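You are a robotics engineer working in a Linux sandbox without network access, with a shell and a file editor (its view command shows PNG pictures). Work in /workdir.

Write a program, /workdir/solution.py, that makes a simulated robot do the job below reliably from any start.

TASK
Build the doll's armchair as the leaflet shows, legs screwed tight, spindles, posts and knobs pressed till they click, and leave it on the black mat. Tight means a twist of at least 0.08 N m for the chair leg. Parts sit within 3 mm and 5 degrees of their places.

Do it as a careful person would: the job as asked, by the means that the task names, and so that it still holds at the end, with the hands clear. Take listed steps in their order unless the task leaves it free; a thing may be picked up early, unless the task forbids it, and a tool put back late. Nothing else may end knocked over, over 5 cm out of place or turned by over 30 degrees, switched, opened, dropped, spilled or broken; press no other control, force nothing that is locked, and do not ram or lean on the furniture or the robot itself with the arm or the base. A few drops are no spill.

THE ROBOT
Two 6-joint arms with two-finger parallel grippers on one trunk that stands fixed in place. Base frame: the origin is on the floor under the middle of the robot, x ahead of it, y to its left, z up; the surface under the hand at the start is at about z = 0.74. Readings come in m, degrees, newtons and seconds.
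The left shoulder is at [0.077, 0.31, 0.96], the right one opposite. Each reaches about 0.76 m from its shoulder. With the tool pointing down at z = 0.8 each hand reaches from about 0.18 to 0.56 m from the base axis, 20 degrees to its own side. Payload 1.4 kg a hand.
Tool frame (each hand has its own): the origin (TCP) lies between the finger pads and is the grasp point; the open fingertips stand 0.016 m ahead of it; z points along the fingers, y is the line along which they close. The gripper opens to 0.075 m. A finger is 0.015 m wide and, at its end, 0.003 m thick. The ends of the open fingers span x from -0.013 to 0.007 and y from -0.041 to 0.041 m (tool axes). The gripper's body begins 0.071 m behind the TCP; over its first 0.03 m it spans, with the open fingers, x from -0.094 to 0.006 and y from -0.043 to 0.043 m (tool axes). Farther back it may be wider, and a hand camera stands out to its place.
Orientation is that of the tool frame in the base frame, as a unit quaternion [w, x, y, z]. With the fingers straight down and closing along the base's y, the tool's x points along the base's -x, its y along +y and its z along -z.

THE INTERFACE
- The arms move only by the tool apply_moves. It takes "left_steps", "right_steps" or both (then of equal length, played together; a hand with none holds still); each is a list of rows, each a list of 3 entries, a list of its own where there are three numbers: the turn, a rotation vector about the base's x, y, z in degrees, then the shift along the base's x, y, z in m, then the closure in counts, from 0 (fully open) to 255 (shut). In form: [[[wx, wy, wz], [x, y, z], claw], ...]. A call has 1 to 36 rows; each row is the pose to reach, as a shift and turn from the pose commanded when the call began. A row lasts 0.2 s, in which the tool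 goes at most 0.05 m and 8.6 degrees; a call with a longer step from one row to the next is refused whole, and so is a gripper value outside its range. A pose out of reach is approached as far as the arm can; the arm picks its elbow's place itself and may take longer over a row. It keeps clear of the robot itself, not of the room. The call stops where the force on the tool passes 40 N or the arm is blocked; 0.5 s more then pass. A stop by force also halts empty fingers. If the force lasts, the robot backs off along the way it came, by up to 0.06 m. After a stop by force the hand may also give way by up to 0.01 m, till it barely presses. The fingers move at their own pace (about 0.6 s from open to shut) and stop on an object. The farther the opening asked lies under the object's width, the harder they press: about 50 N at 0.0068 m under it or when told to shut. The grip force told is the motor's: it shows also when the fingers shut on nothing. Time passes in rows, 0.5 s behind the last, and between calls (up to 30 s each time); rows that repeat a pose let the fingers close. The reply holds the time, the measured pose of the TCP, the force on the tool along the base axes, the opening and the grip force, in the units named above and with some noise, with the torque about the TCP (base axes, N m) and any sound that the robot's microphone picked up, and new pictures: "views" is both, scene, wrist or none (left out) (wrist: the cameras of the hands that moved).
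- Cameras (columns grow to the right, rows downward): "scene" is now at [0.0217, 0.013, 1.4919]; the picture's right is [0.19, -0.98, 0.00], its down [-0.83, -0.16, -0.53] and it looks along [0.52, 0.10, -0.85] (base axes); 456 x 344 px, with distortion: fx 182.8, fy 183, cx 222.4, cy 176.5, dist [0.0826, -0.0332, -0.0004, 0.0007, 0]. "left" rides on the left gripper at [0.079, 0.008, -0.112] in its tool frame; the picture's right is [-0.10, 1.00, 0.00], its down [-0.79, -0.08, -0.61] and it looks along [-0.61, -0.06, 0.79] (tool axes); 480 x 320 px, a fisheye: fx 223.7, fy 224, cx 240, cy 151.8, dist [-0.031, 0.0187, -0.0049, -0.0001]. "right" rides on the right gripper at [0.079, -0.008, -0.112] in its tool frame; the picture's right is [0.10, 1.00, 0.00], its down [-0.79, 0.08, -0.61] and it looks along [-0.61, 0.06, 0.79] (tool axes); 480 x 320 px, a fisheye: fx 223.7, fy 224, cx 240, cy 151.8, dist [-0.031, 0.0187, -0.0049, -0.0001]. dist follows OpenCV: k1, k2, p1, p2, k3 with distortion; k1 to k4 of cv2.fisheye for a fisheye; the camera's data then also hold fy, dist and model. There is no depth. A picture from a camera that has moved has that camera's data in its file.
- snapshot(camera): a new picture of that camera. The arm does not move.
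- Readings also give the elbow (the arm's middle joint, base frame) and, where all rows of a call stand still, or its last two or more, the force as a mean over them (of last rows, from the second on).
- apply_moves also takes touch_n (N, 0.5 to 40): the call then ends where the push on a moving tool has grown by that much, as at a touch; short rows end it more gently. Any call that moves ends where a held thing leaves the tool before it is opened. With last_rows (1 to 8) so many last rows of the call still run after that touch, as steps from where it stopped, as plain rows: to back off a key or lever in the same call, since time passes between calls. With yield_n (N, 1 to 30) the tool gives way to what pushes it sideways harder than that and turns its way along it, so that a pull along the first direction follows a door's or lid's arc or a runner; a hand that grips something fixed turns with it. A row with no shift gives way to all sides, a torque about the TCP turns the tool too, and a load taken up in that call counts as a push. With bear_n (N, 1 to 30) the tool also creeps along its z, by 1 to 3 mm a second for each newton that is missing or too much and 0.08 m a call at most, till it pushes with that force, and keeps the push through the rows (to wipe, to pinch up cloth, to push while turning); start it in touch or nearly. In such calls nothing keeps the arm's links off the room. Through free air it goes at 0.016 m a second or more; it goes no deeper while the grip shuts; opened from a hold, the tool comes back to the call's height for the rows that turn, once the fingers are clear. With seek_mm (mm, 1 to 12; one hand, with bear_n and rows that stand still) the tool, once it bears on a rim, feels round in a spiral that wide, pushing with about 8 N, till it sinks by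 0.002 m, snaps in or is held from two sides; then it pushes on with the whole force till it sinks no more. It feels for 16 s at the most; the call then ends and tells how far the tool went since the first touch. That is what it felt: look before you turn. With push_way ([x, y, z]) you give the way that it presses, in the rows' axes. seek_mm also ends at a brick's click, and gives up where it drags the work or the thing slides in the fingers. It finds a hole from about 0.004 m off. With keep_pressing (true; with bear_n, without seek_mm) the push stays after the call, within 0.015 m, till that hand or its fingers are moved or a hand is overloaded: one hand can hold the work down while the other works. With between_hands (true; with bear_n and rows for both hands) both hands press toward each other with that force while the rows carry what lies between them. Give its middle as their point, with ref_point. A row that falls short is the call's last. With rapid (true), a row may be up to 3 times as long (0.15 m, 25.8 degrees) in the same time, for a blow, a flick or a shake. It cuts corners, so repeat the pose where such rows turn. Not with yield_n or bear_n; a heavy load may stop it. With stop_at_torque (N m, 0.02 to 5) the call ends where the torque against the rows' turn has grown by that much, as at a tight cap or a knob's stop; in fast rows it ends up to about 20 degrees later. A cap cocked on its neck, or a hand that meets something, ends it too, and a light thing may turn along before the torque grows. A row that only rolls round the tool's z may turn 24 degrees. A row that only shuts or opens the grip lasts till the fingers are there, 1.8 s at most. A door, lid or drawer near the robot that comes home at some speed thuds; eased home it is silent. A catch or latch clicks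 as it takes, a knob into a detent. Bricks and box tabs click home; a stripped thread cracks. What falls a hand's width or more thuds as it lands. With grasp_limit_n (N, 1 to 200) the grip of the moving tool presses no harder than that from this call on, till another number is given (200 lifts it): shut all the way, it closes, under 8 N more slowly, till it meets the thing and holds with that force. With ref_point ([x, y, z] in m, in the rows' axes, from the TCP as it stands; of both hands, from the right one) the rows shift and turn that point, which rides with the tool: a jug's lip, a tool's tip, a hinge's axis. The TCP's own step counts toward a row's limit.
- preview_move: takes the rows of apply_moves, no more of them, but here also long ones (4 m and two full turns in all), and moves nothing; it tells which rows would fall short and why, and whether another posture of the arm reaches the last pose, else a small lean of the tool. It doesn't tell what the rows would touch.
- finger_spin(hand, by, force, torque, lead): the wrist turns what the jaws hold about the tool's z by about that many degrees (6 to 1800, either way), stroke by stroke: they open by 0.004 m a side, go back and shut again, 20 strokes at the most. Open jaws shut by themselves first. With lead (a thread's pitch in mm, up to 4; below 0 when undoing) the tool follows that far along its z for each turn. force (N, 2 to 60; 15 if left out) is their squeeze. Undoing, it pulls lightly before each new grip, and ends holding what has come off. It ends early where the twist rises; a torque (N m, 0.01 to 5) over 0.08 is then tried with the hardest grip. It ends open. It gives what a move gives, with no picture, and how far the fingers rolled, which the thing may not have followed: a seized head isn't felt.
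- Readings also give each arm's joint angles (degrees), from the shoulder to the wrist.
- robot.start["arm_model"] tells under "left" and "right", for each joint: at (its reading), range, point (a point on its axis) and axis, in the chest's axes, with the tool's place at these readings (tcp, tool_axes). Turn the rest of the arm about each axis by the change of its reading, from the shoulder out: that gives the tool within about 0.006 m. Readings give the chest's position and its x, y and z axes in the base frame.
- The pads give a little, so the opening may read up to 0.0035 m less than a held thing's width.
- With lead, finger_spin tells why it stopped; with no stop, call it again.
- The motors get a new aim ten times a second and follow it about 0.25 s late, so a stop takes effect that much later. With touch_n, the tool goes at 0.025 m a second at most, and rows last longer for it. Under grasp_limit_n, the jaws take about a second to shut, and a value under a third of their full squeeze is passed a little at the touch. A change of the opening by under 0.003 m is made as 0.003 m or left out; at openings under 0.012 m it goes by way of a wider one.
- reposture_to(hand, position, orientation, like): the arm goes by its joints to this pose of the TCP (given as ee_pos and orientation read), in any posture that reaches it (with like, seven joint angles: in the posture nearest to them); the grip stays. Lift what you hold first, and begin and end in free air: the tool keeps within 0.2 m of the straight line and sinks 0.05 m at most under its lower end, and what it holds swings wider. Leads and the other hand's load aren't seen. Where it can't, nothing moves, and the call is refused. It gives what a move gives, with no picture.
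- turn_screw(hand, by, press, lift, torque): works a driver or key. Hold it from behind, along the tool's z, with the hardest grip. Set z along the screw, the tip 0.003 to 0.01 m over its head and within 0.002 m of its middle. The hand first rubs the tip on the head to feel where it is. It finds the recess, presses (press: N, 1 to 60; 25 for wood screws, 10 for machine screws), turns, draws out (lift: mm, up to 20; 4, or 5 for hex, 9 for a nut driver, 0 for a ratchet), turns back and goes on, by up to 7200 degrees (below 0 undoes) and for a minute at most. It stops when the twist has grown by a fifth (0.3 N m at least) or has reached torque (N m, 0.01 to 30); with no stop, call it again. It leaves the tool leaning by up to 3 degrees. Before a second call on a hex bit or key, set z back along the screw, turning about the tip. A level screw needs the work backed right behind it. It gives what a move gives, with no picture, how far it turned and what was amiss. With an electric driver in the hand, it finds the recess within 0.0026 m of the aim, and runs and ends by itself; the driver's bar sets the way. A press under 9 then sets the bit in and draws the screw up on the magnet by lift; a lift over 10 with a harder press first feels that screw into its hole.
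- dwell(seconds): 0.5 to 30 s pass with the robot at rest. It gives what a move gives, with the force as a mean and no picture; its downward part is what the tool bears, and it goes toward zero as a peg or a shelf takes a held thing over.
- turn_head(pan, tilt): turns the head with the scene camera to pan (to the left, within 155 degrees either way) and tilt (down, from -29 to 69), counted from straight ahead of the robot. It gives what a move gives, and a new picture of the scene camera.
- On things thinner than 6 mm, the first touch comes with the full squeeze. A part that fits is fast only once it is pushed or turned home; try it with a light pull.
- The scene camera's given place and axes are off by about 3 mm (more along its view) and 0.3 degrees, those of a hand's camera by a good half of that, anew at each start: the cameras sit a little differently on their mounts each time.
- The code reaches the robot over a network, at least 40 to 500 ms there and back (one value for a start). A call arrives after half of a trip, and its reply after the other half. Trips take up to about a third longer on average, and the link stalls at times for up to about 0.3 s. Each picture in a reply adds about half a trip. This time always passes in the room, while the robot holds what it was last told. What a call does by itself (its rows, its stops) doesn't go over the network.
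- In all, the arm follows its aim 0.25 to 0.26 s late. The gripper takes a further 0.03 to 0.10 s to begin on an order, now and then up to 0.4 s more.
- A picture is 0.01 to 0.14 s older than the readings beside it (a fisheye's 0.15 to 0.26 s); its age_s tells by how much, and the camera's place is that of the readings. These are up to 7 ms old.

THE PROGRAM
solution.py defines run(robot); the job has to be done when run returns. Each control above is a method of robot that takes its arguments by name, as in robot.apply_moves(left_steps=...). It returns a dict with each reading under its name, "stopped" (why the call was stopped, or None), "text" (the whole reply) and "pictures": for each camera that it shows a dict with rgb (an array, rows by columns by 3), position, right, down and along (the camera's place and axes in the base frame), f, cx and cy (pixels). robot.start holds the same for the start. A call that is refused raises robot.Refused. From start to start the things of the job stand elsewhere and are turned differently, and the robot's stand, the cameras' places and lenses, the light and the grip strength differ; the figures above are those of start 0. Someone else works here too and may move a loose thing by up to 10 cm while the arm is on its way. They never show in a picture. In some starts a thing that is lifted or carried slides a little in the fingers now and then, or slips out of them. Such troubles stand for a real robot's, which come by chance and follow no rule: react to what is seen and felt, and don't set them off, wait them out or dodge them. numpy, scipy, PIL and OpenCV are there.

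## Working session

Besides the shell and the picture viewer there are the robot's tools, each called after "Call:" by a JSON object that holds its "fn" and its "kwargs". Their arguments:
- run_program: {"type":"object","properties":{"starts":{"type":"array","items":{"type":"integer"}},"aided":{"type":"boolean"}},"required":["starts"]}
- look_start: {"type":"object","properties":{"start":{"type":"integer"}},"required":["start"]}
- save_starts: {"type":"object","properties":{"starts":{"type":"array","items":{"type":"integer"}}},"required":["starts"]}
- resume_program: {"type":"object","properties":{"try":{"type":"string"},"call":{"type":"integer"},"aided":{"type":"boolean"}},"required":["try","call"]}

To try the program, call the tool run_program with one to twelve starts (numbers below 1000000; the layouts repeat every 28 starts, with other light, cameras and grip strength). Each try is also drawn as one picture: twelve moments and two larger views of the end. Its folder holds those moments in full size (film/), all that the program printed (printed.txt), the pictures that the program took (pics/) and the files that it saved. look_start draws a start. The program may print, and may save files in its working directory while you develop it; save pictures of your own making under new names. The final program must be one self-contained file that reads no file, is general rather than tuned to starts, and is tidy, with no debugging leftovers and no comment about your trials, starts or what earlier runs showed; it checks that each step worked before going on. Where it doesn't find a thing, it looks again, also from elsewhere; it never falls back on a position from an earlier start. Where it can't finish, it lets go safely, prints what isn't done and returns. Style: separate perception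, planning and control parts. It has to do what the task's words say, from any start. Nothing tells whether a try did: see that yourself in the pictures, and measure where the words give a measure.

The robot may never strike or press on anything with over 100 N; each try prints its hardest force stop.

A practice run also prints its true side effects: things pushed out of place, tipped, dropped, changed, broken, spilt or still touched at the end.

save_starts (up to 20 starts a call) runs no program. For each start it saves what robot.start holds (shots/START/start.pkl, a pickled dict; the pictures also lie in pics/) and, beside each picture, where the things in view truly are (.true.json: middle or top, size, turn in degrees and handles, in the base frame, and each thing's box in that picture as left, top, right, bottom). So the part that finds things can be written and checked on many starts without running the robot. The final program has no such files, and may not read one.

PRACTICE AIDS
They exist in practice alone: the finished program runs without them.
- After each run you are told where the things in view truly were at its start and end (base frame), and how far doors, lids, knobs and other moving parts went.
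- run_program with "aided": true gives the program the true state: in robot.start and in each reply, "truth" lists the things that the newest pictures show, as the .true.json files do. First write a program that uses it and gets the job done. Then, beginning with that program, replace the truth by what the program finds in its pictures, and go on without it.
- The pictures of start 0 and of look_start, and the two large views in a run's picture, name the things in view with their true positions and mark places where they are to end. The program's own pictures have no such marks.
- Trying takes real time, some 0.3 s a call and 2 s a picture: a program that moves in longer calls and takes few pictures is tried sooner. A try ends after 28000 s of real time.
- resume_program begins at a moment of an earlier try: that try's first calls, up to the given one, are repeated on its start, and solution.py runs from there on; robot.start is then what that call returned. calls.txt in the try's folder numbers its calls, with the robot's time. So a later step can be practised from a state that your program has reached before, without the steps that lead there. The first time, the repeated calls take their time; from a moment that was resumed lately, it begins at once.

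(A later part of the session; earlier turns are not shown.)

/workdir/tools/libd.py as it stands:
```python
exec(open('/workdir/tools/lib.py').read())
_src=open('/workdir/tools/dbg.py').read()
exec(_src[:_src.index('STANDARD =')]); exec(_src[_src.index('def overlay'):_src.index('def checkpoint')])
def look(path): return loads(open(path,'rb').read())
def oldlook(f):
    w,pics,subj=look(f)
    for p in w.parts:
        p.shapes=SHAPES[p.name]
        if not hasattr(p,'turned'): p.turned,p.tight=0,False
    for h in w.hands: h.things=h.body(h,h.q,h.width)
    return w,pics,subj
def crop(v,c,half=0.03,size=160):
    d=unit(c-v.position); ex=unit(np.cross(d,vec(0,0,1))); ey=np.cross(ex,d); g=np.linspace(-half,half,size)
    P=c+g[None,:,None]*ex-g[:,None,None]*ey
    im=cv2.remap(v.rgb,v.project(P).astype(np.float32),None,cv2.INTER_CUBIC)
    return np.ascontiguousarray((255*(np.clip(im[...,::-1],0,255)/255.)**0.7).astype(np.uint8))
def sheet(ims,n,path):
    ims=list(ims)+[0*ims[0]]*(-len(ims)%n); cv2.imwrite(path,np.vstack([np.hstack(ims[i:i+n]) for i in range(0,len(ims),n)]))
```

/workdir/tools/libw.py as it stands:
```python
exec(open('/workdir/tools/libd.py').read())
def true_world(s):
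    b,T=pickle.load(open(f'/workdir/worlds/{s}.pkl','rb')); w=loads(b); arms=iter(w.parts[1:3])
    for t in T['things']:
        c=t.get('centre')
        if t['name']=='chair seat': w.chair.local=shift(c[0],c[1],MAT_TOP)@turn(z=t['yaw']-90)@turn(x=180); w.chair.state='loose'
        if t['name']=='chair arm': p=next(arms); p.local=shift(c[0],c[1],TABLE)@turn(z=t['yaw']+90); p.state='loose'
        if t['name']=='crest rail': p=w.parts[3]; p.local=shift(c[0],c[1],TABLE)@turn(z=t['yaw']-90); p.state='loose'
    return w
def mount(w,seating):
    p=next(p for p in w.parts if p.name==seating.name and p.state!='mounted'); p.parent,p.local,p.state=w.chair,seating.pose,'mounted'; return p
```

```bash
cd /workdir && grep -n "SHADING" src/*.py; cat tools/mock.py | head -230; cat tools/t81.py
```

```text
src/c_vision.py:241:SHADING = 1.0
src/c_vision.py:263:        astray = np.linalg.norm((seen - expected - np.clip(share, 0, 1.5)[..., None] * towards) * (1, 1, SHADING), axis=-1)
"""Kinematic stand-in for the simulator: checks logic and planning only.  usage: mock.py start [vision] [fault=kind@n,...]"""
exec(open('/workdir/tools/libw.py').read())
import copy, traceback
ALL=LEG_SEATINGS+sum(UPPER_SEATINGS,[])
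class Mock:
    class Refused(Exception): pass
    def __init__(s,n,vision,faults=()):
        s.vision,s.faults,s.t,s.n,s.pics=vision,dict(faults),0.,0,0; s.rng=np.random.default_rng(n)
        s.start=pickle.load(open(f'/workdir/shots/{n%28}/start.pkl','rb')); w=s.w=true_world(n%28); s.takes=0; s.worst={}
        spots=[c for c in pickle.load(open('/workdir/worlds/knobs.pkl','rb'))[n%28][:2] if c[1]-w.station.position[1]>0.11 or c[0]-w.station.position[0]<-0.13]
        for p in w.parts[4:6]:
            if spots: c=spots.pop(0); p.local=shift(c[0],c[1],TABLE)@turn(z=s.rng.uniform(0,360))@RESTS['knob'][0]; p.state='loose'
            else: s.scatter(p,w.station.position+(0,.25,0),0.22)
        if 'rackknob' in sys.argv:
            k=w.parts[5]; k.local=w.station.T@shift(0.136+s.rng.uniform(0.0115,0.014),s.rng.uniform(0.15,0.36))@turn(z=s.rng.uniform(0,360))@RESTS['knob'][0]; print('MOCK: knob at',k.middle.round(3),round(heading(k.T[:3,2])))
        s.cmd={h:h.linkage.tool(h.q) for h in w.hands}; s.claw={h:0 for h in w.hands}; s.leg={}; s.rig=None
        for h in w.hands: s.place(h,h.q,0.075)
        s.carried={}
    def scatter(s,p,near,within):
        w=s.w
        while True:
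            c=near+s.rng.uniform(-within,within,3)
            if not w.on_bench(c,p.shapes[0].radius) or not 0.22<c[0]<0.56 or abs(c[1])>0.4: continue
            T=shift(c[0],c[1],w.floor_at(c))@turn(z=s.rng.uniform(0,360))@RESTS[p.name][0]
            if clearance(carry_probes(T[None],p.probes),[t for t in w.surroundings() if t not in (p,w.mat,w.bench,w.border)],0.05)[0]>0.025 and w.floor_at(c)==TABLE: break
        p.parent,p.local,p.state=None,T,'loose'
    def place(s,h,q,width):
        h.q,h.width=q,width; h.local=h.linkage.tool(q); h.things=h.body(h,q,width)
    def reply(s,text=''):
        r=dict(stopped=None,text=text,time_s=s.t,pictures={})
        for h in s.w.hands:
            r.update({h.side+'_ee_pos':origin(h.T),h.side+'_orientation':np.roll(Rotation.from_matrix(h.T[:3,:3]).as_quat(),1),h.side+'_gripper_width':h.width,h.side+'_wrist_force':[0,0,0],h.side+'_ft_torque':[0,0,0]})
        return r
    def pinched(s,h):
        g=np.array([(x,y,z) for x in (-.005,0,.004) for z in (0,.006,.012) for y in np.arange(-h.width/2,h.width/2,0.0005)]); best=(0,None,0)
        for p in s.w.parts:
            if p.state=='unseen' or length(p.position-h.position)>0.25: continue
            y=g[p.clearance(carry(h.T,g))<0,1]
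            if len(y)>2 and np.ptp(y)>best[0]: best=(np.ptp(y)+0.0002,p,(y.max()+y.min())/2)
        return best
    def seat_of(s,p):
        for x in ALL:
            o=carry(inverse(s.w.chair.T@x.pose),p.position)
            if x.name==p.name and length(o[:2])<0.005 and o[2]<x.mouths[0]: return x
    def drop(s,h):
        p,h.held=h.held,None; p.attach(None); x=s.seat_of(p); w=s.w
        if x: p.parent,p.local,p.state=w.chair,x.pose,'mounted'; return
        p.state='loose'; best=None
        for rest in ([resting(w.balls(p),SHAPES["seat"][0].centre,T) for T in [turn(x=180),np.eye(4)]+[turn(x=180-SIDE_ANGLE)@turn(z=y) for y in (0,90,180,270)]] if p is w.chair else RESTS[p.name]):
            a=angle_between(p.T[2,:3],rest[2,:3]) if not isinstance(p.shapes[0],Turning) else abs(p.T[2,2]-rest[2,2])
            if best is None or a<best[0]: best=(a,rest)
        k=2 if isinstance(p.shapes[0],Turning) and abs(best[1][2,2])<.9 else int(np.abs(best[1][2,:2]).argmin())
        yaw=heading(p.T[:3,k])-heading(best[1][:3,k]); m=p.middle
        if p is w.chair and best[1][2,2]>.9 and best[0]>4: p.local=lowering(p.T,h.T,lying_side(p),best[0])[0]; m=p.middle
        p.local=shift(m[0],m[1],w.floor_at(m))@turn(z=yaw)@best[1]
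    def apply_moves(s,**kw):
        text=''; stopped=None
        for h in s.w.hands:
            rows=kw.get(h.side+'_steps')
            if not rows: continue
            assert 1<=len(rows)<=36; base=s.cmd[h]; last=np.zeros(6); b=next(x for x in s.rig.world.hands if x.side==h.side); servo=s.rig.servos[b]
            for r,d,claw in rows:
                assert length(vec(r)-last[:3])<=8.6 and length(vec(d)-last[3:])<=0.05; last=np.r_[r,d]; s.t+=0.2
                s.cmd[h]=pose(origin(base)+d,rotation_of(r)@base[:3,:3]); aim=h.linkage.joints(s.cmd[h]); before=h.T
                if np.isnan(aim).any(): print('MOCK: unreachable aim'); continue
                if (len(rows)>8 and claw==s.claw[h] and (s.leg.get(h) or length(vec(r))>1e-3 and not pressing()) or r is rows[-1][0]):
                    aim=aim-servo.load(h.q); s.place(h,np.clip(h.q,aim-FRICTION,aim+FRICTION),h.width)
                if h in s.leg:
                    leg=s.leg[h]; a=-rotvec_of(h.T[:3,:3]@before[:3,:3].T)[2]; over=max(leg.turned+a-1080,0); leg.turned+=a-over
                    s.w.chair.local=turn_about(leg.position,(0,0,-over))@s.w.chair.local
                if claw!=s.claw[h]:
                    s.claw[h]=claw; width=float(np.interp(claw,(0,100,190,255),(.075,.0461,.019,0)))
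                    if claw==255:
                        width,p,y=s.pinched(h)
                        if p is not None and p.name=='leg' and p.state=='mounted':
                            if servo_screwing(): s.leg[h]=p; p=None
                            else: p=s.w.chair
                        if p is not None:
                            p.attach(h); p.local=shift(y=-y)@p.local; p.state,h.held='held',p; s.takes+=1; s.carried[h]=0
                    else:
                        s.leg.pop(h,None)
                        if h.held: s.drop(h)
                    s.place(h,h.q,width)
            if h.held:
                s.carried[h]+=1; f=s.faults.get(s.takes)
                if f=='slide' and s.carried[h]==3: h.held.local=turn(y=12)@shift(z=0.005)@h.held.local; print('MOCK: slide',h.held.name)
                if f=='slip' and s.carried[h]==3:
                    p=h.held; s.drop(h); s.place(h,h.q,0.0); stopped='slipped'; print('MOCK: slip',p.name)
                    if p is not s.w.chair: s.scatter(p,p.middle,0.15)
            if h.held and servo.push is not None and servo.push[0][2]<-10 and s.seat_of(h.held): text='heard: click'
            for name,things in () if 'fast' in sys.argv else (('hand',h.things[:4]),('load',s.w.assembly(h.held) if h.held else [])):
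                own=s.w.assembly(h.held) if h.held else []
                obs=[t for t in s.w.surroundings()+s.w.other(h).things if t not in own and t is not s.leg.get(h) and (name=='hand' or t.name in('finger','housing','camera','link','leaflet'))]
                for t in things:
                    for o in obs:
                        c=clearance(carry_probes(t.T[None],t.probes),[o])[0]
                        if c<-0.0015: print(f'MOCK: touch {h.side} {t.name} - {o.name} {1000*c:.1f} at call {s.n}')
        s.t+=0.9; s.n+=1; r=s.reply(text); r['stopped']=stopped; return r
    def turn_head(s,**k): return s.reply()
    def snapshot(s,camera):
        s.t+=0.7; s.n+=1; s.pics+=1; r=s.reply(); w=s.w; pic=dict(s.start['pictures'][camera])
        if s.faults.get(s.takes+1)=='move':
            h=w.hands[camera=='right']; near=[p for p in w.parts if p.state=='loose' and length(p.middle-h.position)<0.08]
            if near: s.scatter(near[0],near[0].middle,0.08); print('MOCK: moved',near[0].name); del s.faults[s.takes+1]
        v=w.view(camera,pic); T=v.T; pic.update(position=origin(T),right=T[:3,0],down=T[:3,1],along=T[:3,2])
        if s.vision:
            px=np.stack(np.meshgrid(*[np.arange(n) for n in v.size]),-1); rays=v.rays(px)
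            rg,ti=cast(v.position,rays.reshape(-1,3),w.scene(v)); rg=rg.reshape(px.shape[:2]); ti=ti.reshape(px.shape[:2]+(3,))
            ti=np.where(np.isnan(ti),np.where(np.isfinite(rg)[...,None],(0.5,0.1,-0.25),(0.2,-0.15,0.02)),ti)+(-0.25,0.17,4.45/4)
            g=4*ti[...,2]-(ti[...,0]-ti[...,1])/3; rgb=np.exp(np.stack([g+ti[...,0],g,g-ti[...,1]],-1))
            P=rays*np.minimum(rg,3)[...,None]; nrm=unit(np.cross(np.roll(P,-1,0)-P,np.roll(P,-1,1)-P))
            rgb=rgb*(0.75+0.25*np.abs(nrm@unit(vec(.3,.2,1))))[...,None]-6
            pic['rgb']=np.clip(cv2.GaussianBlur(rgb.astype(np.float32),(0,0),0.7)+s.rng.normal(0,1.5,rgb.shape),0,255).astype(np.uint8)
        r['pictures']={camera:pic}; return r
def pressing(): return any(f.name=='press' for f in traceback.extract_stack())
def servo_screwing(): return any(f.name=='screw' for f in traceback.extract_stack())
def blind(m):
    def twin(w,p):
        c=[t for t in m.w.parts if t.name==p.name]; return min(c,key=lambda t:length(t.middle-p.middle))
    def track(w,pictures,subjects=(),least=0):
        missing=[]
        for p in subjects:
            t=twin(w,p)
            if length(t.middle-p.middle)>0.015: missing.append(p); continue
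            T=t.T
            if isinstance(p.shapes[0],Turning): T=T@turn(z=heading((inverse(T)@p.T)[:3,0]))
            elif p.name=='crest' and T[:3,0]@p.T[:3,0]+T[:3,1]@p.T[:3,1]<0: T=T@turn(z=180)
            p.local=T if p.parent is None else inverse(p.parent.T)@T
        return missing
    def candidates(w,p,view,near=None,within=1.):
        known=[x for x in w.parts if x is not p and x.name==p.name and x.state!='unseen']
        return [t.T for t in m.w.parts if t.name==p.name and t.state=='loose' and (t.name!='knob' or view.bares(t.middle[None],[x for x in w.scene(view) if x.name!='knob'])[0]) and all(length(t.middle-k.middle)>0.012 for k in known) and (near is None or length(t.middle-near)<within)]
    def identify(w,p,view,guesses): p.parent,p.local,p.state=None,guesses[0],'loose'; p.doubt=p.drift(); return .9
    def survey(w,pic): w.head=m.w.head; w.station.local=m.w.station.local; w.leaflet.local=m.w.leaflet.local; return True
    World.track,World.candidates,World.identify,World.survey=track,candidates,identify,survey
    def locate(w,views): w.chair.parent,w.chair.local,w.chair.state=None,m.w.chair.T,'loose'; w.chair.doubt=w.chair.drift(); return True
    World.locate_chair=locate
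    World.calibrate=lambda *a:None; World.is_gone=lambda *a:False
    World.find_between_pads=lambda w,p,*a: setattr(p,'local',inverse(p.parent.T)@twin(w,p).T)
def trace(cls,*names):
    for name in names:
        def f(self,*a,_f=getattr(cls,name),_n=name,**k):
            t=time.process_time(); r0=M.t
            try: return _f(self,*a,**k)
            finally: print(f'   {_n}',*[getattr(x,'name',None) or getattr(getattr(x,'hand',None),'side','') for x in a],f'cpu {time.process_time()-t:.0f} robot {M.t-r0:.0f}',flush=True)
        setattr(cls,name,f)
if __name__=='__main__':
    n=int(sys.argv[1]); faults=[(int(x.split('@')[1]),x.split('@')[0]) for x in sys.argv[2:] if '@' in x]
    M=Mock(n,'vision' in sys.argv,faults)
    if not M.vision: blind(M)
    _init=Rig.__init__
    def init(self,*a): _init(self,*a); M.rig=self
    Rig.__init__=init
    if 'fast' in sys.argv:
        def screw(self,leg,seating):
            t=min((p for p in M.w.parts if p.name=='leg'),key=lambda p:length(p.position-leg.position)); plan_strokes(self.world,leg); leg.local=seating.pose; leg.done=True
            M.w.chair.local=turn_about(t.position,(0,0,-M.rng.uniform(6,16)))@M.w.chair.local; self.world.track({},[self.chair]) or 0; self.chair.local=M.w.chair.T
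        Fitter.screw=screw
    if 'trace' in sys.argv: trace(Job,'mount','get_ready'); trace(Fitter,'carry_by_leg','stand_up','put_down'); trace(Finder,'search'); trace(Job,'stand_chair','clear_ground')
    if 'dump' in sys.argv:
        _c=Job.clear_away
        def c(self): open(f'/tmp/mock{n}.pkl','wb').write(dumps(self.world)); _c(self)
        Job.clear_away=c
    if 'exp' in sys.argv:
        os.makedirs('/tmp/expdir',exist_ok=True); os.chdir('/tmp/expdir'); exec(open('/workdir/tools/dbg.py').read()); STATE=None; exec(open('/workdir/exp.py').read())
    run(M); print(f'start {n}: robot {M.t:.0f}s calls {M.n} pics {M.pics} cpu {time.process_time():.0f} takes {M.takes}', 'true mounted',sum(p.state=='mounted' for p in M.w.parts),'yaw %.0f'%heading(M.w.chair.T[:3,0]),(M.w.chair.position-M.w.station.position)[:2].round(3))
exec(open('/workdir/tools/libd.py').read())
import re
for d in sorted(glob.glob('runs/01[78]_*')):
    txt=open(d+'/printed.txt',errors='ignore').read().split('\n'); log=pickle.load(open(d+'/log.pkl','rb'))
    for i,l in enumerate(txt):
        m=re.match(r'\[(\d+) .*## (carry_by_leg|lay_down) (\w+)',l)
        if not m: continue
        ns=[]; took=None
        for k in txt[i+1:]:
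            if '##  took' in k: took=k
            elif '##' in k: break
            elif took and ' look ' in k:
                n=int(k[1:k.index(' ')])
                if n not in ns: ns.append(n)
        out=[]
        for n in ns:
            w,pics,sub=loads(open(f'{d}/look/{n:04d}.pkl','rb').read()); c=w.chair
            if c.state!='held': continue
            h=c.parent
            tq=np.cross(carry(c.T,CHAIR_MIDDLE)-h.position-h.T[:3,2]*0.004,DOWN*3.3)
            sw=[x for x in txt if x.startswith(f'[{n} ') and 'seat' in x][0]; sw=re.search(r'seat ([\d.]+) r\[(.*?)\] t\[(.*?)\]',sw); r=vec([float(x) for x in sw[2].split()]); t=vec([float(x) for x in sw[3].split()])/1000
            B=w.balls(c); low=lambda T:1000*((carry(T,B[:,:3])[:,2]-B[:,3]).min()-MAT_TOP)
            ty=inverse(c.local)[:3,1]
            out.append('|%4.0f %4.0f >%3.0f %3.0f h%3.0f%s'%(1000*tq@h.T[:3,1],1000*tq@c.T[:3,2],r@ty,r[2],low(c.T@pose(t,rotation_of(r))),'!' if float(sw[1])<.45 else ' '))
        if took:
            n=int(took[1:took.index(' ')]); ff=[x[3][m[3]+'_finger_force'] for x in log if x[0]==n+1]
            print(d[6:].replace('start',''),took[took.index('lean')+5:][:2],ff,*out)
```

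```bash
cd /workdir && sed -n 232,275p src/c_vision.py; export OMP_NUM_THREADS=1; timeout 500 python3 tools/t81.py | cut -c1-170; cat tools/dbg.py | head -120
```

```text
        state += step
        for i, frame in enumerate(frames):
            frame.local = priors[i] @ pose_of(roots[i] @ state[6 * i:6 * i + 6])
    covariance = np.linalg.inv(information + np.eye(len(state)))
    for i, frame in enumerate(frames):
        frame.doubt = roots[i] @ np.linalg.cholesky(covariance[6 * i:6 * i + 6, 6 * i:6 * i + 6])
    return [Outline(*sighting) for sighting in sightings]


SHADING = 1.0


class Evidence:
    """Where a view shows a shape's material, unexplained by the known scene: +1 there, -1 where not, 0 where it cannot tell."""

    def __init__(self, view, scene, shape, highest):
        self.view, self.stride = view, 2 if view.fisheye else 1
        pixels = np.stack(np.meshgrid(*[np.arange(0, size, self.stride) for size in view.size]), -1)
        ranges, expected = np.full(pixels.shape[:2], np.inf), np.full(pixels.shape[:2] + (3,), np.nan)
        rays, on = view.rays(pixels), view.shows(pixels)
        on &= rays[..., 2] < -0.1
        ranges[on], expected[on] = cast(view.position, rays[on], scene)
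        seen = tint(view.smooth[::self.stride, ::self.stride])
        known = np.isfinite(expected[..., 0])
        seen -= np.median((seen - expected)[known], 0) if known.any() else 0
        expected, near = np.nan_to_num(expected), np.ones((3, 3), np.uint8)
        expected = np.clip(seen, cv2.erode(expected, near), cv2.dilate(expected, near))
        pixels_across = np.median(np.ptp(shape.probes[:, :3], axis=0)) * view.focal[0] / ranges
        towards = (TINTS[shape.material] - expected) * np.clip(pixels_across / 6.5, 0.55, 1)[..., None]
        apart = np.linalg.norm(towards, axis=-1)
        share = ((seen - expected) * towards).sum(-1) / (apart ** 2 + 1e-6)
        astray = np.linalg.norm((seen - expected - np.clip(share, 0, 1.5)[..., None] * towards) * (1, 1, SHADING), axis=-1)
        heights = view.position[2] + np.where(known, ranges, 0) * rays[..., 2]
        unsure = (cv2.dilate(1 - known.astype(np.uint8), near, iterations=2) > 0) | (apart < 0.11) | (heights > highest)
        self.map = np.clip(5 * (share - 0.45), -1, 1) * np.clip(2 - astray / 0.11, 0, 1) * ~unsure
        self.pixels = pixels[self.map > 0.3]

    def at(self, points):
        cells = np.round(self.view.project(points) / self.stride).astype(int)
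        inside = ((cells >= 0) & (cells < self.map.shape[::-1])).all(-1)
        cells = np.clip(cells, 0, np.array(self.map.shape[::-1]) - 1)
        return self.map[cells[..., 1], cells[..., 0]] * inside

    def filling(self, points, poses):
17_29 60 [60.1] | -90   -2 > -0   0 h  2  |-120 -103 > -1  -0 h  0  |-114 -191 > -2   0 h  8  | -81 -211 > -0  -0 h  7 
17_31 60 [53.7] | -54    2 > -0   0 h  7  | -90  -91 > -0   0 h  5  | -98 -170 > -0  -0 h 11  | -81 -190 > -0  -0 h  9 
17_33 60 [50.9] | 274   11 >  7   2 h  3  | 171 -100 >  8   1 h  1  | -27 -195 > -0  -0 h 10  |-162 -218 > -7  -3 h  3 
17_35 60 [57.8] | -61    0 > -0   0 h  4  | -93  -92 > -0   0 h  7  |-103 -177 > -0  -0 h 10  | -85 -197 > -0  -0 h  8 
17_36 60 [57.5] | -87   -1 > -0  -0 h  4  |-119 -102 > -0  -0 h  3  |-115 -193 >  0  -0 h  1  | -81 -212 > -0  -0 h  9 
17_37 60 [57.0] | -56    0 > -1  -0 h  8  | -89  -89 > -9  -5 h  1  |-102 -174 > -6  -3 h  0  |-104 -193 > -0  -0 h  8 
17_38 45 [53.0] | -92   -2 > -1   0 h  4  |-122 -104 > -0   0 h  3  |-114 -190 > -0  -0 h 12  | -83 -212 > -0  -0 h  8 
17_42 60 [55.9] | -59    1 > -0   0 h  6  | -87  -79 > -1   3 h 26! | -98 -168 >  0  -1 h 11! | -75 -184 > -2   4 h 18!
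17_42 60 [56.3] | 278    1 >  2   0 h  2  | 174 -104 >  4   0 h  1  | -22 -196 >  0  -0 h  8  |-164 -222 > -8  -4 h  2 
17_46 60 [53.1] | -91   -2 > -1  -1 h  0  |-121 -101 > -6  -3 h  0  |-116 -194 > -2  -2 h  2  | -94 -213 > -0  -0 h  7 
17_47 60 [56.9] | 271    2 >  4  -0 h  0  | 167 -105 >  6   0 h  1  | -19 -197 > -0  -7 h  2  |-150 -216 > -0  -2 h  7 
17_51 60 [51.6] | -56    0 > -0  -0 h  6  | -92  -92 > -0  -0 h  9  |-102 -176 > -0  -0 h  9  | -84 -195 > -0  -0 h  9 
18_56 60 [49.8] |  88   -2 >  0   0 h  4  |   6  -95 >  0   0 h  7  | -99 -177 >-11  -7 h -1  |-170 -185 > -1  -3 h 33!
18_58 60 [56.7] | -91   -4 > -1  -0 h  3  |-120 -104 > -1  -6 h  1  |-111 -188 > -1  -8 h  1  |-115 -213 > -2  -6 h  0 
18_60 60 [59.0] | 273   -1 >  3  -0 h  2  | 172  -88 >  4  -0 h  1  | -25 -166 >  0  -0 h 10  |-167 -185 > -5  -3 h  3 
18_61 60 [51.0] | 265    8 >  4   0 h  4  | 170  -98 >  5  -1 h  0  | -20 -192 >  0  -0 h  9  |-155 -215 > -5  -3 h  3 
18_62 45 [57.3] |  91   -0 >  0   0 h  6  |  10  -91 >  0   0 h  6  | -98 -174 > -0  -0 h  9  |-157 -196 > -0  -0 h  9 
18_63 45 [57.6] | -59   -0 > -1  -0 h  1  | -92  -92 > -2  -1 h  2  |-102 -175 > -4  -2 h  1  | -93 -194 > -1  -1 h  6 
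18_67 45 [54.1] |-273   -0 > -3  -0 h -0  |-266    6 >-12  -3 h  1  |-261    5 >-11  -2 h  1  |-262    1 > -4   0 h  1 
18_67 45 [53.8] | -54   -2 > -0   0 h  5  | -90  -90 > -0   0 h  9  |-102 -171 > -0  -0 h  7  | -87 -191 > -0  -0 h  5 
18_68 45 [53.8] |  87   -0 > -0  -0 h  6  |   8  -91 >  0  -0 h 10  | -98 -177 > -3  -2 h  4  |-160 -198 > -6  -2 h  2 
18_69 60 [60.3] | -89   -1 > -0  -0 h  6  |-119 -103 > -0  -0 h  5  |-112 -195 > -1  -1 h  6  | -80 -211 > -0  -0 h 11 
18_71 45 [59.3] |  93    1 >  0   0 h  6  |  16  -89 >  0  -0 h  6  | -90 -172 > -1  -1 h  7  |-152 -189 >  2   2 h 23!
18_71 60 [59.5] | 275   -2 >  4  -1 h  2  | 176  -88 >  4  -1 h  3  | -16 -166 > -0   0 h 10  |-157 -186 > -4  -2 h  5 
18_72 45 [53.7] |  94   -1 >  0  -0 h  7  |  15  -90 >  0  -0 h  5  | -92 -177 > -9  -4 h  1  |-160 -194 > -2  -1 h 34!
18_72 45 [53.6] | 283   -2 >  4  -0 h  0  | 180  -91 >  5  -4 h  1  | -17 -177 >  3   0 h  7  |-168 -201 >-10  -2 h  1 
18_81 60 [58.2] | 270   -2 >  4  -0 h  2  | 167 -105 >  6  -1 h  1  | -25 -195 >  2  -2 h  5  |-161 -216 > -5  -3 h  2 

# ---------------------------------------------------------------- development hooks
import pickle, time, io, base64, os, sys, traceback
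np.set_printoptions(precision=4, suppress=True, linewidth=220)
DBG = dict(n=0, t0=time.time(), log=[], looks=0, t=0.0)
def mm(v, d=1): return (np.asarray(v) * 1e3).round(d)
def tw(T): t = twist_of(T); return f"r{np.degrees(t[:3]).round(2)} t{mm(t[3:])}"
def say(*a): print(f"[{DBG['n']} {DBG['t']:.0f}s w{time.time()-DBG['t0']:.0f}]", *a, flush=True)
STANDARD = ('time_s', 'left_', 'right_', 'chest', 'head pan', 'left joints', 'right joints')
_call = Rig.call
def call(self, control, **kw):
    DBG['n'] += 1
    r = _call(self, control, **kw)
    DBG['t'] = r.get('time_s', DBG['t']); DBG['reply'] = r
    extra = [l for l in r['text'].split('\n') if l and not l.startswith(STANDARD + ('stops so far',)) and control != 'snapshot']
    if extra: say(control, ' | '.join(extra))
    if control != 'snapshot':
        DBG['log'].append((DBG['n'], control, kw, {k: v for k, v in r.items() if k not in ('pictures', 'text')},
            {h.side: (s.aim.copy(), h.q.copy(), s.load(h.q), s.sure) for h, s in self.servos.items()}))
    return r
Rig.call = call
def overlay(o, sc=2):
    v = o.view; im = (255 * (v.rgb[..., ::-1] / 255.) ** 0.75).astype(np.uint8)
    im = cv2.resize(im, None, fx=sc, fy=sc, interpolation=cv2.INTER_CUBIC)
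    if len(o.pixels):
        m, e = o.edges(2); good = np.minimum(2 * m * (np.abs(e) < 1), 1).max(1)
        for u, g in zip(o.pixels, good):
            c = tuple(np.round((u + .5) * sc - .5).astype(int)); cv2.circle(im, c, 1, (0, 255, 255) if g > 0.5 else (255, 0, 255), -1)
    return np.ascontiguousarray(im[::-1, ::-1]) if v.fisheye else im[:640, :]
class _P(pickle.Pickler):
    def persistent_id(s, o):
        if isinstance(o, list) and id(o) in _SH: return ('shapes', _SH[id(o)])
        if isinstance(o, type) and globals().get(o.__name__) is o and o.__module__ == Frame.__module__: return ('class', o.__name__)
        if o is DBG.get('robot') and o is not None: return ('robot', '')
class _U(pickle.Unpickler):
    def persistent_load(s, p): return _SHN[p[1]] if p[0] == 'shapes' else globals()[p[1]] if p[0] == 'class' else DBG.get('robot')
_SHN = dict(SHAPES, MAT=MAT, BENCH=BENCH, BORDER=BENCH_BORDER, LEAFLET=LEAFLET, PEDESTAL=PEDESTAL, F1=FINGERS[1], F2=FINGERS[-1], HOUSING=HOUSING, CAMERA=CAMERA, **{f'L{i}': l[2] for i, l in enumerate(LINKS)})
_SH = {id(v): k for k, v in _SHN.items()}
def dumps(o): f = io.BytesIO(); _P(f).dump(o); return f.getvalue()
def loads(b): return _U(io.BytesIO(b)).load()
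def checkpoint(o, label):
    os.makedirs('ck', exist_ok=True); open(f"ck/{DBG['n']:04d}.pkl", 'wb').write(dumps((DBG['n'], o))); say('CHECKPOINT', label)
_track = World.track; _match = World.match
def match(self, views, hands, subjects):
    fr = hands + subjects; before = [f.local for f in fr]
    outs = _match(self, views, hands, subjects); DBG['outs'] = outs
    say('look', ' '.join('%.2f/%d' % o.support() for o in outs), *[f"| {getattr(f,'name',None) or f.side[0]} {'%.2f' % share_found(outs, self.assembly(f)) if f in subjects else ''} {tw(inverse(b)@f.local)}" for f, b in zip(fr, before)])
    return outs
def track(self, pictures, subjects=(), *a, **k):
    os.makedirs('look', exist_ok=True); name = f"look/{DBG['n']:04d}"
    open(name + '.pkl', 'wb').write(dumps((self, pictures, subjects)))
    r = _track(self, pictures, subjects, *a, **k)
    if DBG.get('outs'): cv2.imwrite(name + '.jpg', np.hstack([overlay(o) for o in DBG['outs']]))
    return r
World.track = track; World.match = match
def status(rig, h, T=None):
    s = rig.servos[h]
    say(h.side, origin(h.T).round(4), 'q', h.q.round(0), 'lag', (s.aim - h.q - s.load(h.q)).round(1), 'F', h.force.round(1), 'M', h.torque, 'w', mm(h.width), '' if T is None else f"miss {mm(origin(h.T)-origin(T))} {rotvec_of(h.T[:3,:3]@T[:3,:3].T).round(1)}")
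def develop(robot, fresh, body):
    DBG['robot'] = robot
    try:
        if STATE:
            DBG['n'], o = loads(base64.b64decode(STATE))
        else:
            o = fresh(robot)
        body(o)
    except Exception:
        traceback.print_exc(file=sys.stdout)
    finally:
        pickle.dump(DBG['log'], open('log.pkl', 'wb')); say('END')
```

```bash
cd /workdir && cat src/b1_models.py | sed -n 1,131p; cat tools/t82.py | head -40; cat exp.py
```

```text
# ======================================================================================
# Models of the kit, the workplace and the hands. Shapes are in millimetres.
# Every part goes on along its own -z. The seat's origin is the middle of its top; x runs to its back.
# ======================================================================================

TABLE = 0.74
MAT_TOP = TABLE + 0.002
MAT_SIDE = 0.25
BENCH_SPAN = vec([(-0.225, -0.48), (0.48, 0.48)])

# Log ratios of red to green and of green to blue, and a quarter of the log brightness, all against the bench.
TINTS = {"bench": (0, 0, 0), "mat": (0.18, -0.22, -0.1), "border": (0.38, 0.1, 0.11), "rack": (0.41, 0.13, 0.03),
         "paper": (0.24, -0.17, 0.05), "maple": (0.36, 0.1, 0.07), "cherry": (0.63, 0.11, 0.03),
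         "walnut": (0.52, 0.14, -0.11), "robot": (0.19, -0.16, -0.15), "steel": (0.23, -0.18, 0.08),
         "gold": (0.33, -0.02, 0.2)}


def millimetres(*values):
    return vec(*values) / 1000


def through(x, y, bottom, top, radius):
    return [Hole(x, y, top, radius, 1), Hole(x, y, bottom, radius, -1)]


STUDS = mirrored([(-55.5, 64), (58.5, 64)])
SPINDLE_HOLES = [(53, 30), (53, 0), (53, -30)]
TALL_POST_HOLES = mirrored([(53, 64)])
SHORT_POST_HOLES = mirrored([(-35, 64)])
POST_FOOT = [(0, 3.7), (12, 3.7), (12.01, 8.9), (18, 8.9), (21.5, 6.3), (28, 8.1), (36, 9), (44, 8.5), (56.5, 6.2), (62, 8.4), (66, 8.8)]

SHAPES = {
    "seat": [Board(mirrored([(-75, 71.5), (-63.3, 84), (64.6, 80), (75, 69.6)]), -18, 0, "cherry")]
    + [Turning([(-29, 2), (-18, 2)], "steel", (x, y, 0)) for x, y in STUDS]
    + [Hole(x, y, 0, 3.1, 1) for x, y in SPINDLE_HOLES] + [Hole(x, y, 0, 4.2, 1) for x, y in TALL_POST_HOLES + SHORT_POST_HOLES],
    "leg": [Turning([(0, 11.8), (20, 11.6), (24.5, 8.2), (29.5, 10.2), (35, 8.2), (44, 10.1), (52, 11.7), (60, 11.9),
                     (72, 9.8), (83, 7.6), (87, 9), (100, 6.7)], "maple")],
    "spindle": [Turning([(0, 2.5), (12, 2.5), (12.01, 4.7), (22, 5.6), (28, 4.3), (45, 5.9), (60, 6.4), (72, 5.9), (90, 4.2),
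                         (97, 5.2), (104, 4.3), (125, 3.7), (145, 3.1), (145.01, 2.6), (156, 2.6)], "walnut")],
    "tall post": [Turning(POST_FOOT + [(66.01, 6), (146, 6), (146.01, 4), (184, 4)], "maple")],
    "short post": [Turning(POST_FOOT + [(66.01, 4), (82, 4)], "maple")],
    "arm": [Board(mirrored([(-63.7, 8), (-56, 15), (56.5, 12.6), (63.7, 7)]), 0, 14, "cherry")]
    + through(-39.5, 0, 0, 14, 4.3) + through(48.5, 0, 0, 14, 6.2),
    "crest": [Board(mirrored([(-10, 76.3), (-6.3, 80), (6.3, 80), (10, 76.3)]), 0, 26, "cherry")]
    + through(0, 64, 0, 26, 4.4) + through(0, -64, 0, 26, 4.4) + [Inlay(x, 18, 86, 6) for x in (-10, 10)],
    "knob": [Turning([(0, 8), (3, 9.1), (7, 9.5), (11, 9.3), (15, 8.3), (19, 5.9), (24, 1.8)], "walnut"), Hole(0, 0, 0, 4.5, -1)],
}

# The least turn about its z that leaves a part as it was; zero for a turned part.
SYMMETRY = {name: 0 if isinstance(shapes[0], Turning) else 180 if name == "crest" else 360 for name, shapes in SHAPES.items()}


class Seating(NamedTuple):
    """A place on the chair: what goes there, its pose when home, and the heights above that at which it may catch on a rim."""
    name: str
    pose: np.ndarray
    mouths: np.ndarray


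def seatings(name, places, height, *mouths, turned=0):
    return [Seating(name, pose(millimetres(x, y, height)) @ turn(x=turned), millimetres(mouths)) for x, y in places]


LEG_SEATINGS = seatings("leg", STUDS, -18, 11, turned=180)
UPPER_SEATINGS = [seatings("spindle", SPINDLE_HOLES, -12, 12), seatings("tall post", TALL_POST_HOLES, -12, 12),
                  seatings("short post", SHORT_POST_HOLES, -12, 12), seatings("arm", mirrored([(4.5, 64)]), 54, 118, 80, 16),
                  seatings("crest", [(53, 0)], 134, 38, 10), seatings("knob", TALL_POST_HOLES, 160, 12)]


def lying(name, foot, head):
    """The pose of a turned part that rests on its side, touching at two heights of its profile."""
    shape = SHAPES[name][0]
    (low, high), (wide, narrow) = millimetres(foot, head), shape.radius_at(millimetres(foot, head))
    return on_table(name, turn(y=90 + math.degrees(math.atan2(wide - narrow, high - low))))


def resting(balls, middle, T):
    """Something made of balls and turned like this, resting on the plane z = 0 with its middle over the origin."""
    balls = carry_probes(T, balls)
    return shift(*-carry(T, middle)[:2], -(balls[:, 2] - balls[:, 3]).min()) @ T


def on_table(name, T):
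    return resting(SHAPES[name][0].probes, SHAPES[name][0].centre, T)


# The ways in which each part can lie on the bench, and how far the chair has turned over when it lies on its side.
SIDE_ANGLE = 96.0
RESTS = {"leg": [lying("leg", 5, 60), on_table("leg", np.eye(4))],
         "spindle": [lying("spindle", 60, 97)],
         "tall post": [lying("tall post", 66, 146), lying("tall post", 36, 66)],
         "short post": [lying("short post", 16, 66)],
         "arm": [on_table("arm", np.eye(4)), on_table("arm", turn(x=90))],
         "crest": [on_table("crest", turn(y=angle)) for angle in (0, 90, -90, 180)],
         "knob": [lying("knob", 6, 9), on_table("knob", np.eye(4)), on_table("knob", turn(y=110))]}

# A rack: its middle from the mat's middle, its size, the height of the rods' feet, their pitch, and the rods.
RACKS = [((110, 256), (52, 221, 28), 6, 56, ["leg"] * 4),
         ((0, -235), (36, 128, 20), 8, 46, ["spindle"] * 3),
         ((110, -260), (44, 188, 20), 8, 48, ["tall post"] * 2 + ["short post"] * 2)]

MAT = [Board(oblong(250, 250), 0, 2, "mat")]
CHAIR_ROOM = [Turning([(0, 120), (100, 135), (190, 135), (200, 115), (300, 115)], None)]
BENCH = [Board(mirrored([(-210.5, 464.5), (465, 464.5)]), -1, 0, "bench")]
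BENCH_BORDER = [Board(mirrored([(-225, 480), (480, 480)]), -30, -0.2, "border")]
BEYOND_BENCH = [Board(mirrored([(-225, 495), (480, 495)]), -2, -0.4, "border"), Board(mirrored([(-270, 540), (480, 540)]), -2, -0.6, "bench")]
NEIGHBOURS = [Board([(x, side * y) for x in (-300, 700) for y in (545, 1000)], -30, 30, None) for side in (1, -1)]
LEAFLET = [Solid(millimetres(mirrored([(0, 212, 0), (152, 212, 263), (170, 212, 0)])), "paper")]
PEDESTAL = [Board(mirrored([(-70, 405), (157, 405)]), 600, 893, "robot"), Turning([(893, 40), (1450, 25)], "robot", (-40, 0, 0))]


def finger_shapes(side):
    """One finger, in the tool's axes, with its pad in the plane y = 0."""
    knuckle = [(5, -0.5, -8), (5, 6.9, -8), (-22, -0.5, -8), (-22, 6.9, -8)]
    root = [(x, y, -50.7) for x in (5, -65) for y in (3.3, 24.5)]
    tip = [(x, y, 16) for x in (5, -5.3) for y in (0, 2.9)] + [(-13.3, 0, 7.7), (-13.3, 3.9, 7.7)]
    carrier = [(x, y, z) for x in (5, -90) for y in (3.3, 25) for z in (-58, -71)]
    return [Solid(millimetres(corners) * (1, side, 1), "robot") for corners in (tip + knuckle, knuckle + root, root + carrier)]


FINGERS = {side: finger_shapes(side) for side in (1, -1)}
HOUSING = [Board(mirrored([(-94, 43), (6, 43)]), -92, -63, "robot"), Turning([(-200, 30), (-92, 30)], "robot", (-44, 0, 0))]
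CAMERA = [Board(mirrored([(64, 22), (98, 22)]), -135, -100, "robot"), Board(mirrored([(-20, 12), (64, 12)]), -135, -112, "robot")]

# The arm's links: the number of the joint that carries each, its place there, and its shapes.
LINKS = [(1, np.eye(4), [Turning([(-40, 42), (305, 42)], "robot")]),
         (2, shift(z=0.06) @ turn(y=90), [Turning([(-45, 48), (30, 48), (50, 33), (210, 33), (220, 42), (285, 42)], "robot")]),
         (3, shift(z=0.025) @ turn(y=90), [Turning([(0, 40), (74, 40)], "robot")]),
         (3, shift(0.074), [Turning([(-35, 36), (100, 38)], "robot")])]
exec(open('/workdir/tools/libd.py').read())
P=vec(0.448,0.595,0.749); crops=[]
for f in sorted(glob.glob('runs/018_start81/look/*.pkl')):
    n=int(f[-8:-4])
    if not(372<n<506 or n<45): continue
    w,pics,sub=loads(open(f,'rb').read())
    for name,pic in pics.items():
        v=w.view(name,pic); u=v.project(P[None])[0]
        if not(12<u[0]<v.size[0]-12 and 12<u[1]<v.size[1]-12) or length(P-v.position)>(0.5 if name!='scene' else 2): continue
        k=[p for p in w.parts if p.name=='knob' and p.state=='unseen']
        if not k: continue
        c=w.candidates(k[0],v); ds=[length(origin(T)-P) for T in c]; g=w.guesses(k[0],w.evidence(v,k[0]),P,0.02)
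        print(n,name,'dist %.2f'%length(P-v.position),'bares',v.bares(P[None]-(0,0,.004),w.scene(v))[0],'cands',len(c),'rank',int(np.argmin(ds)) if ds and min(ds)<.025 else None,'score',g and round(g[0][0],2),g and origin(g[0][1]).round(3),g and round(w.identify(k[0],v,[g[0][1]]),2),k[0].middle.round(3))
        im=cv2.getRectSubPix(np.ascontiguousarray(v.rgb[...,::-1]).astype(np.uint8),(80,80),tuple(u.astype(float))); im=cv2.resize(im,None,fx=2.5,fy=2.5,interpolation=cv2.INTER_CUBIC); cv2.putText(im,str(n),(2,14),0,.5,(0,255,255)); crops.append(im)
while len(crops)%6: crops.append(0*crops[0])
cv2.imwrite('/tmp/s.png',np.vstack([np.hstack(crops[i:i+6]) for i in range(0,min(len(crops),18),6)]))
print(w.station.position)
def note(*a): say('##', *a)
def wrap_method(cls, name, before=None, after=None):
    f = getattr(cls, name)
    def g(self, *a, **k):
        if before: before(self, *a, **k)
        r = f(self, *a, **k)
        if after: after(self, r, *a, **k)
        return r
    setattr(cls, name, g)
def where(p): return f"{p.name} {p.state} {p.middle.round(3)} x{heading(p.T[:3,0]):.0f} z{p.T[:3,2].round(2)}"
def rel(s, part, home):
    R = inverse(s.chair.T @ home) @ part.T
    return f"{part.name} pins {mm(carry(R, part.pins)).tolist()} tilt {rotvec_of(R[:3,:3]).round(1)} F {part.parent.force.round(1) if part.state=='held' else ''} click {s.rig.clicked}"
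CUR = {}
def after_glide(s, r, hand, *poses, **k):
    status(s, hand, poses[-1])
    if CUR and hand.held is CUR['part']: say('  rel', rel(CUR['s'], CUR['part'], CUR['home']))
def after_exert(s, r, hand, force=None, *a, later=False, **k):
    if CUR and hand.held is CUR['part'] and not later: note('  push', None if force is None else -force[2], rel(CUR['s'], CUR['part'], CUR['home']), r or '')
wrap_method(Rig, 'glide', after=after_glide)
wrap_method(Rig, 'exert', after=after_exert)
wrap_method(Rig, 'settle', after=lambda s, r, hand, T, *a, **k: say('  settle', r, rel(CUR['s'], CUR['part'], CUR['home']) if CUR and hand.held is CUR['part'] else mm(origin(hand.T) - origin(T))))
wrap_method(Fitter, 'insert', before=lambda s, part, x: CUR.update(s=s, part=part, home=s.home_of(part, x)), after=lambda *a: CUR.clear())
wrap_method(Fitter, 'engage', after=lambda s, r, part, home, mouth: note(' engaged', mm(mouth), rel(s, part, home)))
wrap_method(Fitter, 'scrub', before=lambda s, part, home, mouth: note('  landed', mm(mouth), rel(s, part, home)), after=lambda s, r, part, home, mouth: note('  scrubbed', rel(s, part, home)))
wrap_method(Fitter, 'screw', after=lambda s, r, leg, x: note(' screwed', leg.turned, where(s.chair)))
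wrap_method(Skills, 'take', after=lambda s, r, hand, grip, part, *a: note(' took', hand.side, '' if grip.square else 'askew', where(part), 'lean %.0f' % angle_between(hand.T[:3, 2], DOWN), 'w', mm(hand.width)))
wrap_method(Skills, 'put_down', after=lambda s, r, part, place: note(' put down', where(part)))
wrap_method(Finder, 'inspect', after=lambda s, r, part, guess: note(' inspect', carry(guess, part.shapes[0].centre).round(3), r, where(part) if r else part.name))
wrap_method(Job, 'recover', before=lambda s, t: (note('TROUBLE', t, ' < '.join(f.name for f in traceback.extract_tb(t.__traceback__)[::-1] if f.name != 'g')), CUR.clear()))
wrap_method(Job, 'mount', after=lambda s, r, x: checkpoint(s, '## mounted ' + x.name))
for _n in ('carry_by_leg', 'stand_up'):
    wrap_method(Fitter, _n, before=lambda s, t, _n=_n: note(_n, t.hand.side, 'tipped', t.tipped, 'to', tw(t.path[-1])), after=lambda s, r, t: (note(' chair', tw(s.chair.T)), checkpoint(JOB[0], 'turned')))
def after_identify(w, r, part, view, guesses):
    say('identify', '%.2f' % r, where(part)); os.makedirs('look', exist_ok=True)
    cv2.imwrite(f"look/{DBG['n']:04d}_{part.name}.jpg", overlay(Outline(view, w.assembly(part), w.scene(view))))
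wrap_method(World, 'identify', after=after_identify)
JOB = []
def run(robot):
    DBG['robot'] = robot
    job = None
    try:
        if robot.start['time_s'] > 0:
            DBG['n'], old = loads(base64.b64decode(STATE))
            job = revive(old); JOB.append(job)
        else:
            job = Job(Rig(robot, World(robot.start))); JOB.append(job)
            job.get_ready(); checkpoint(job, '## ready')
        body(job)
    except Exception:
        note('FAILED', traceback.format_exc())
    try:
        job.clear_away(); note('undone', job.left_undone())
    except Exception:
        note('FAILED', traceback.format_exc())
    pickle.dump(DBG['log'], open('log.pkl', 'wb')); note('END cpu %.0f' % time.process_time())
def revive(old): return Job(old.rig)
class TooLong(Exception): pass
_c2 = Rig.call
def call2(self, control, **kw):
    if DBG['t'] > LIMIT[0]: LIMIT[0] = 1e9; raise TooLong()
    return _c2(self, control, **kw)
Rig.call = call2; LIMIT = [3300]
def body(job):
    try: job.assemble()
    except Stuck as t: note('GIVING UP', t); CUR.clear()
```

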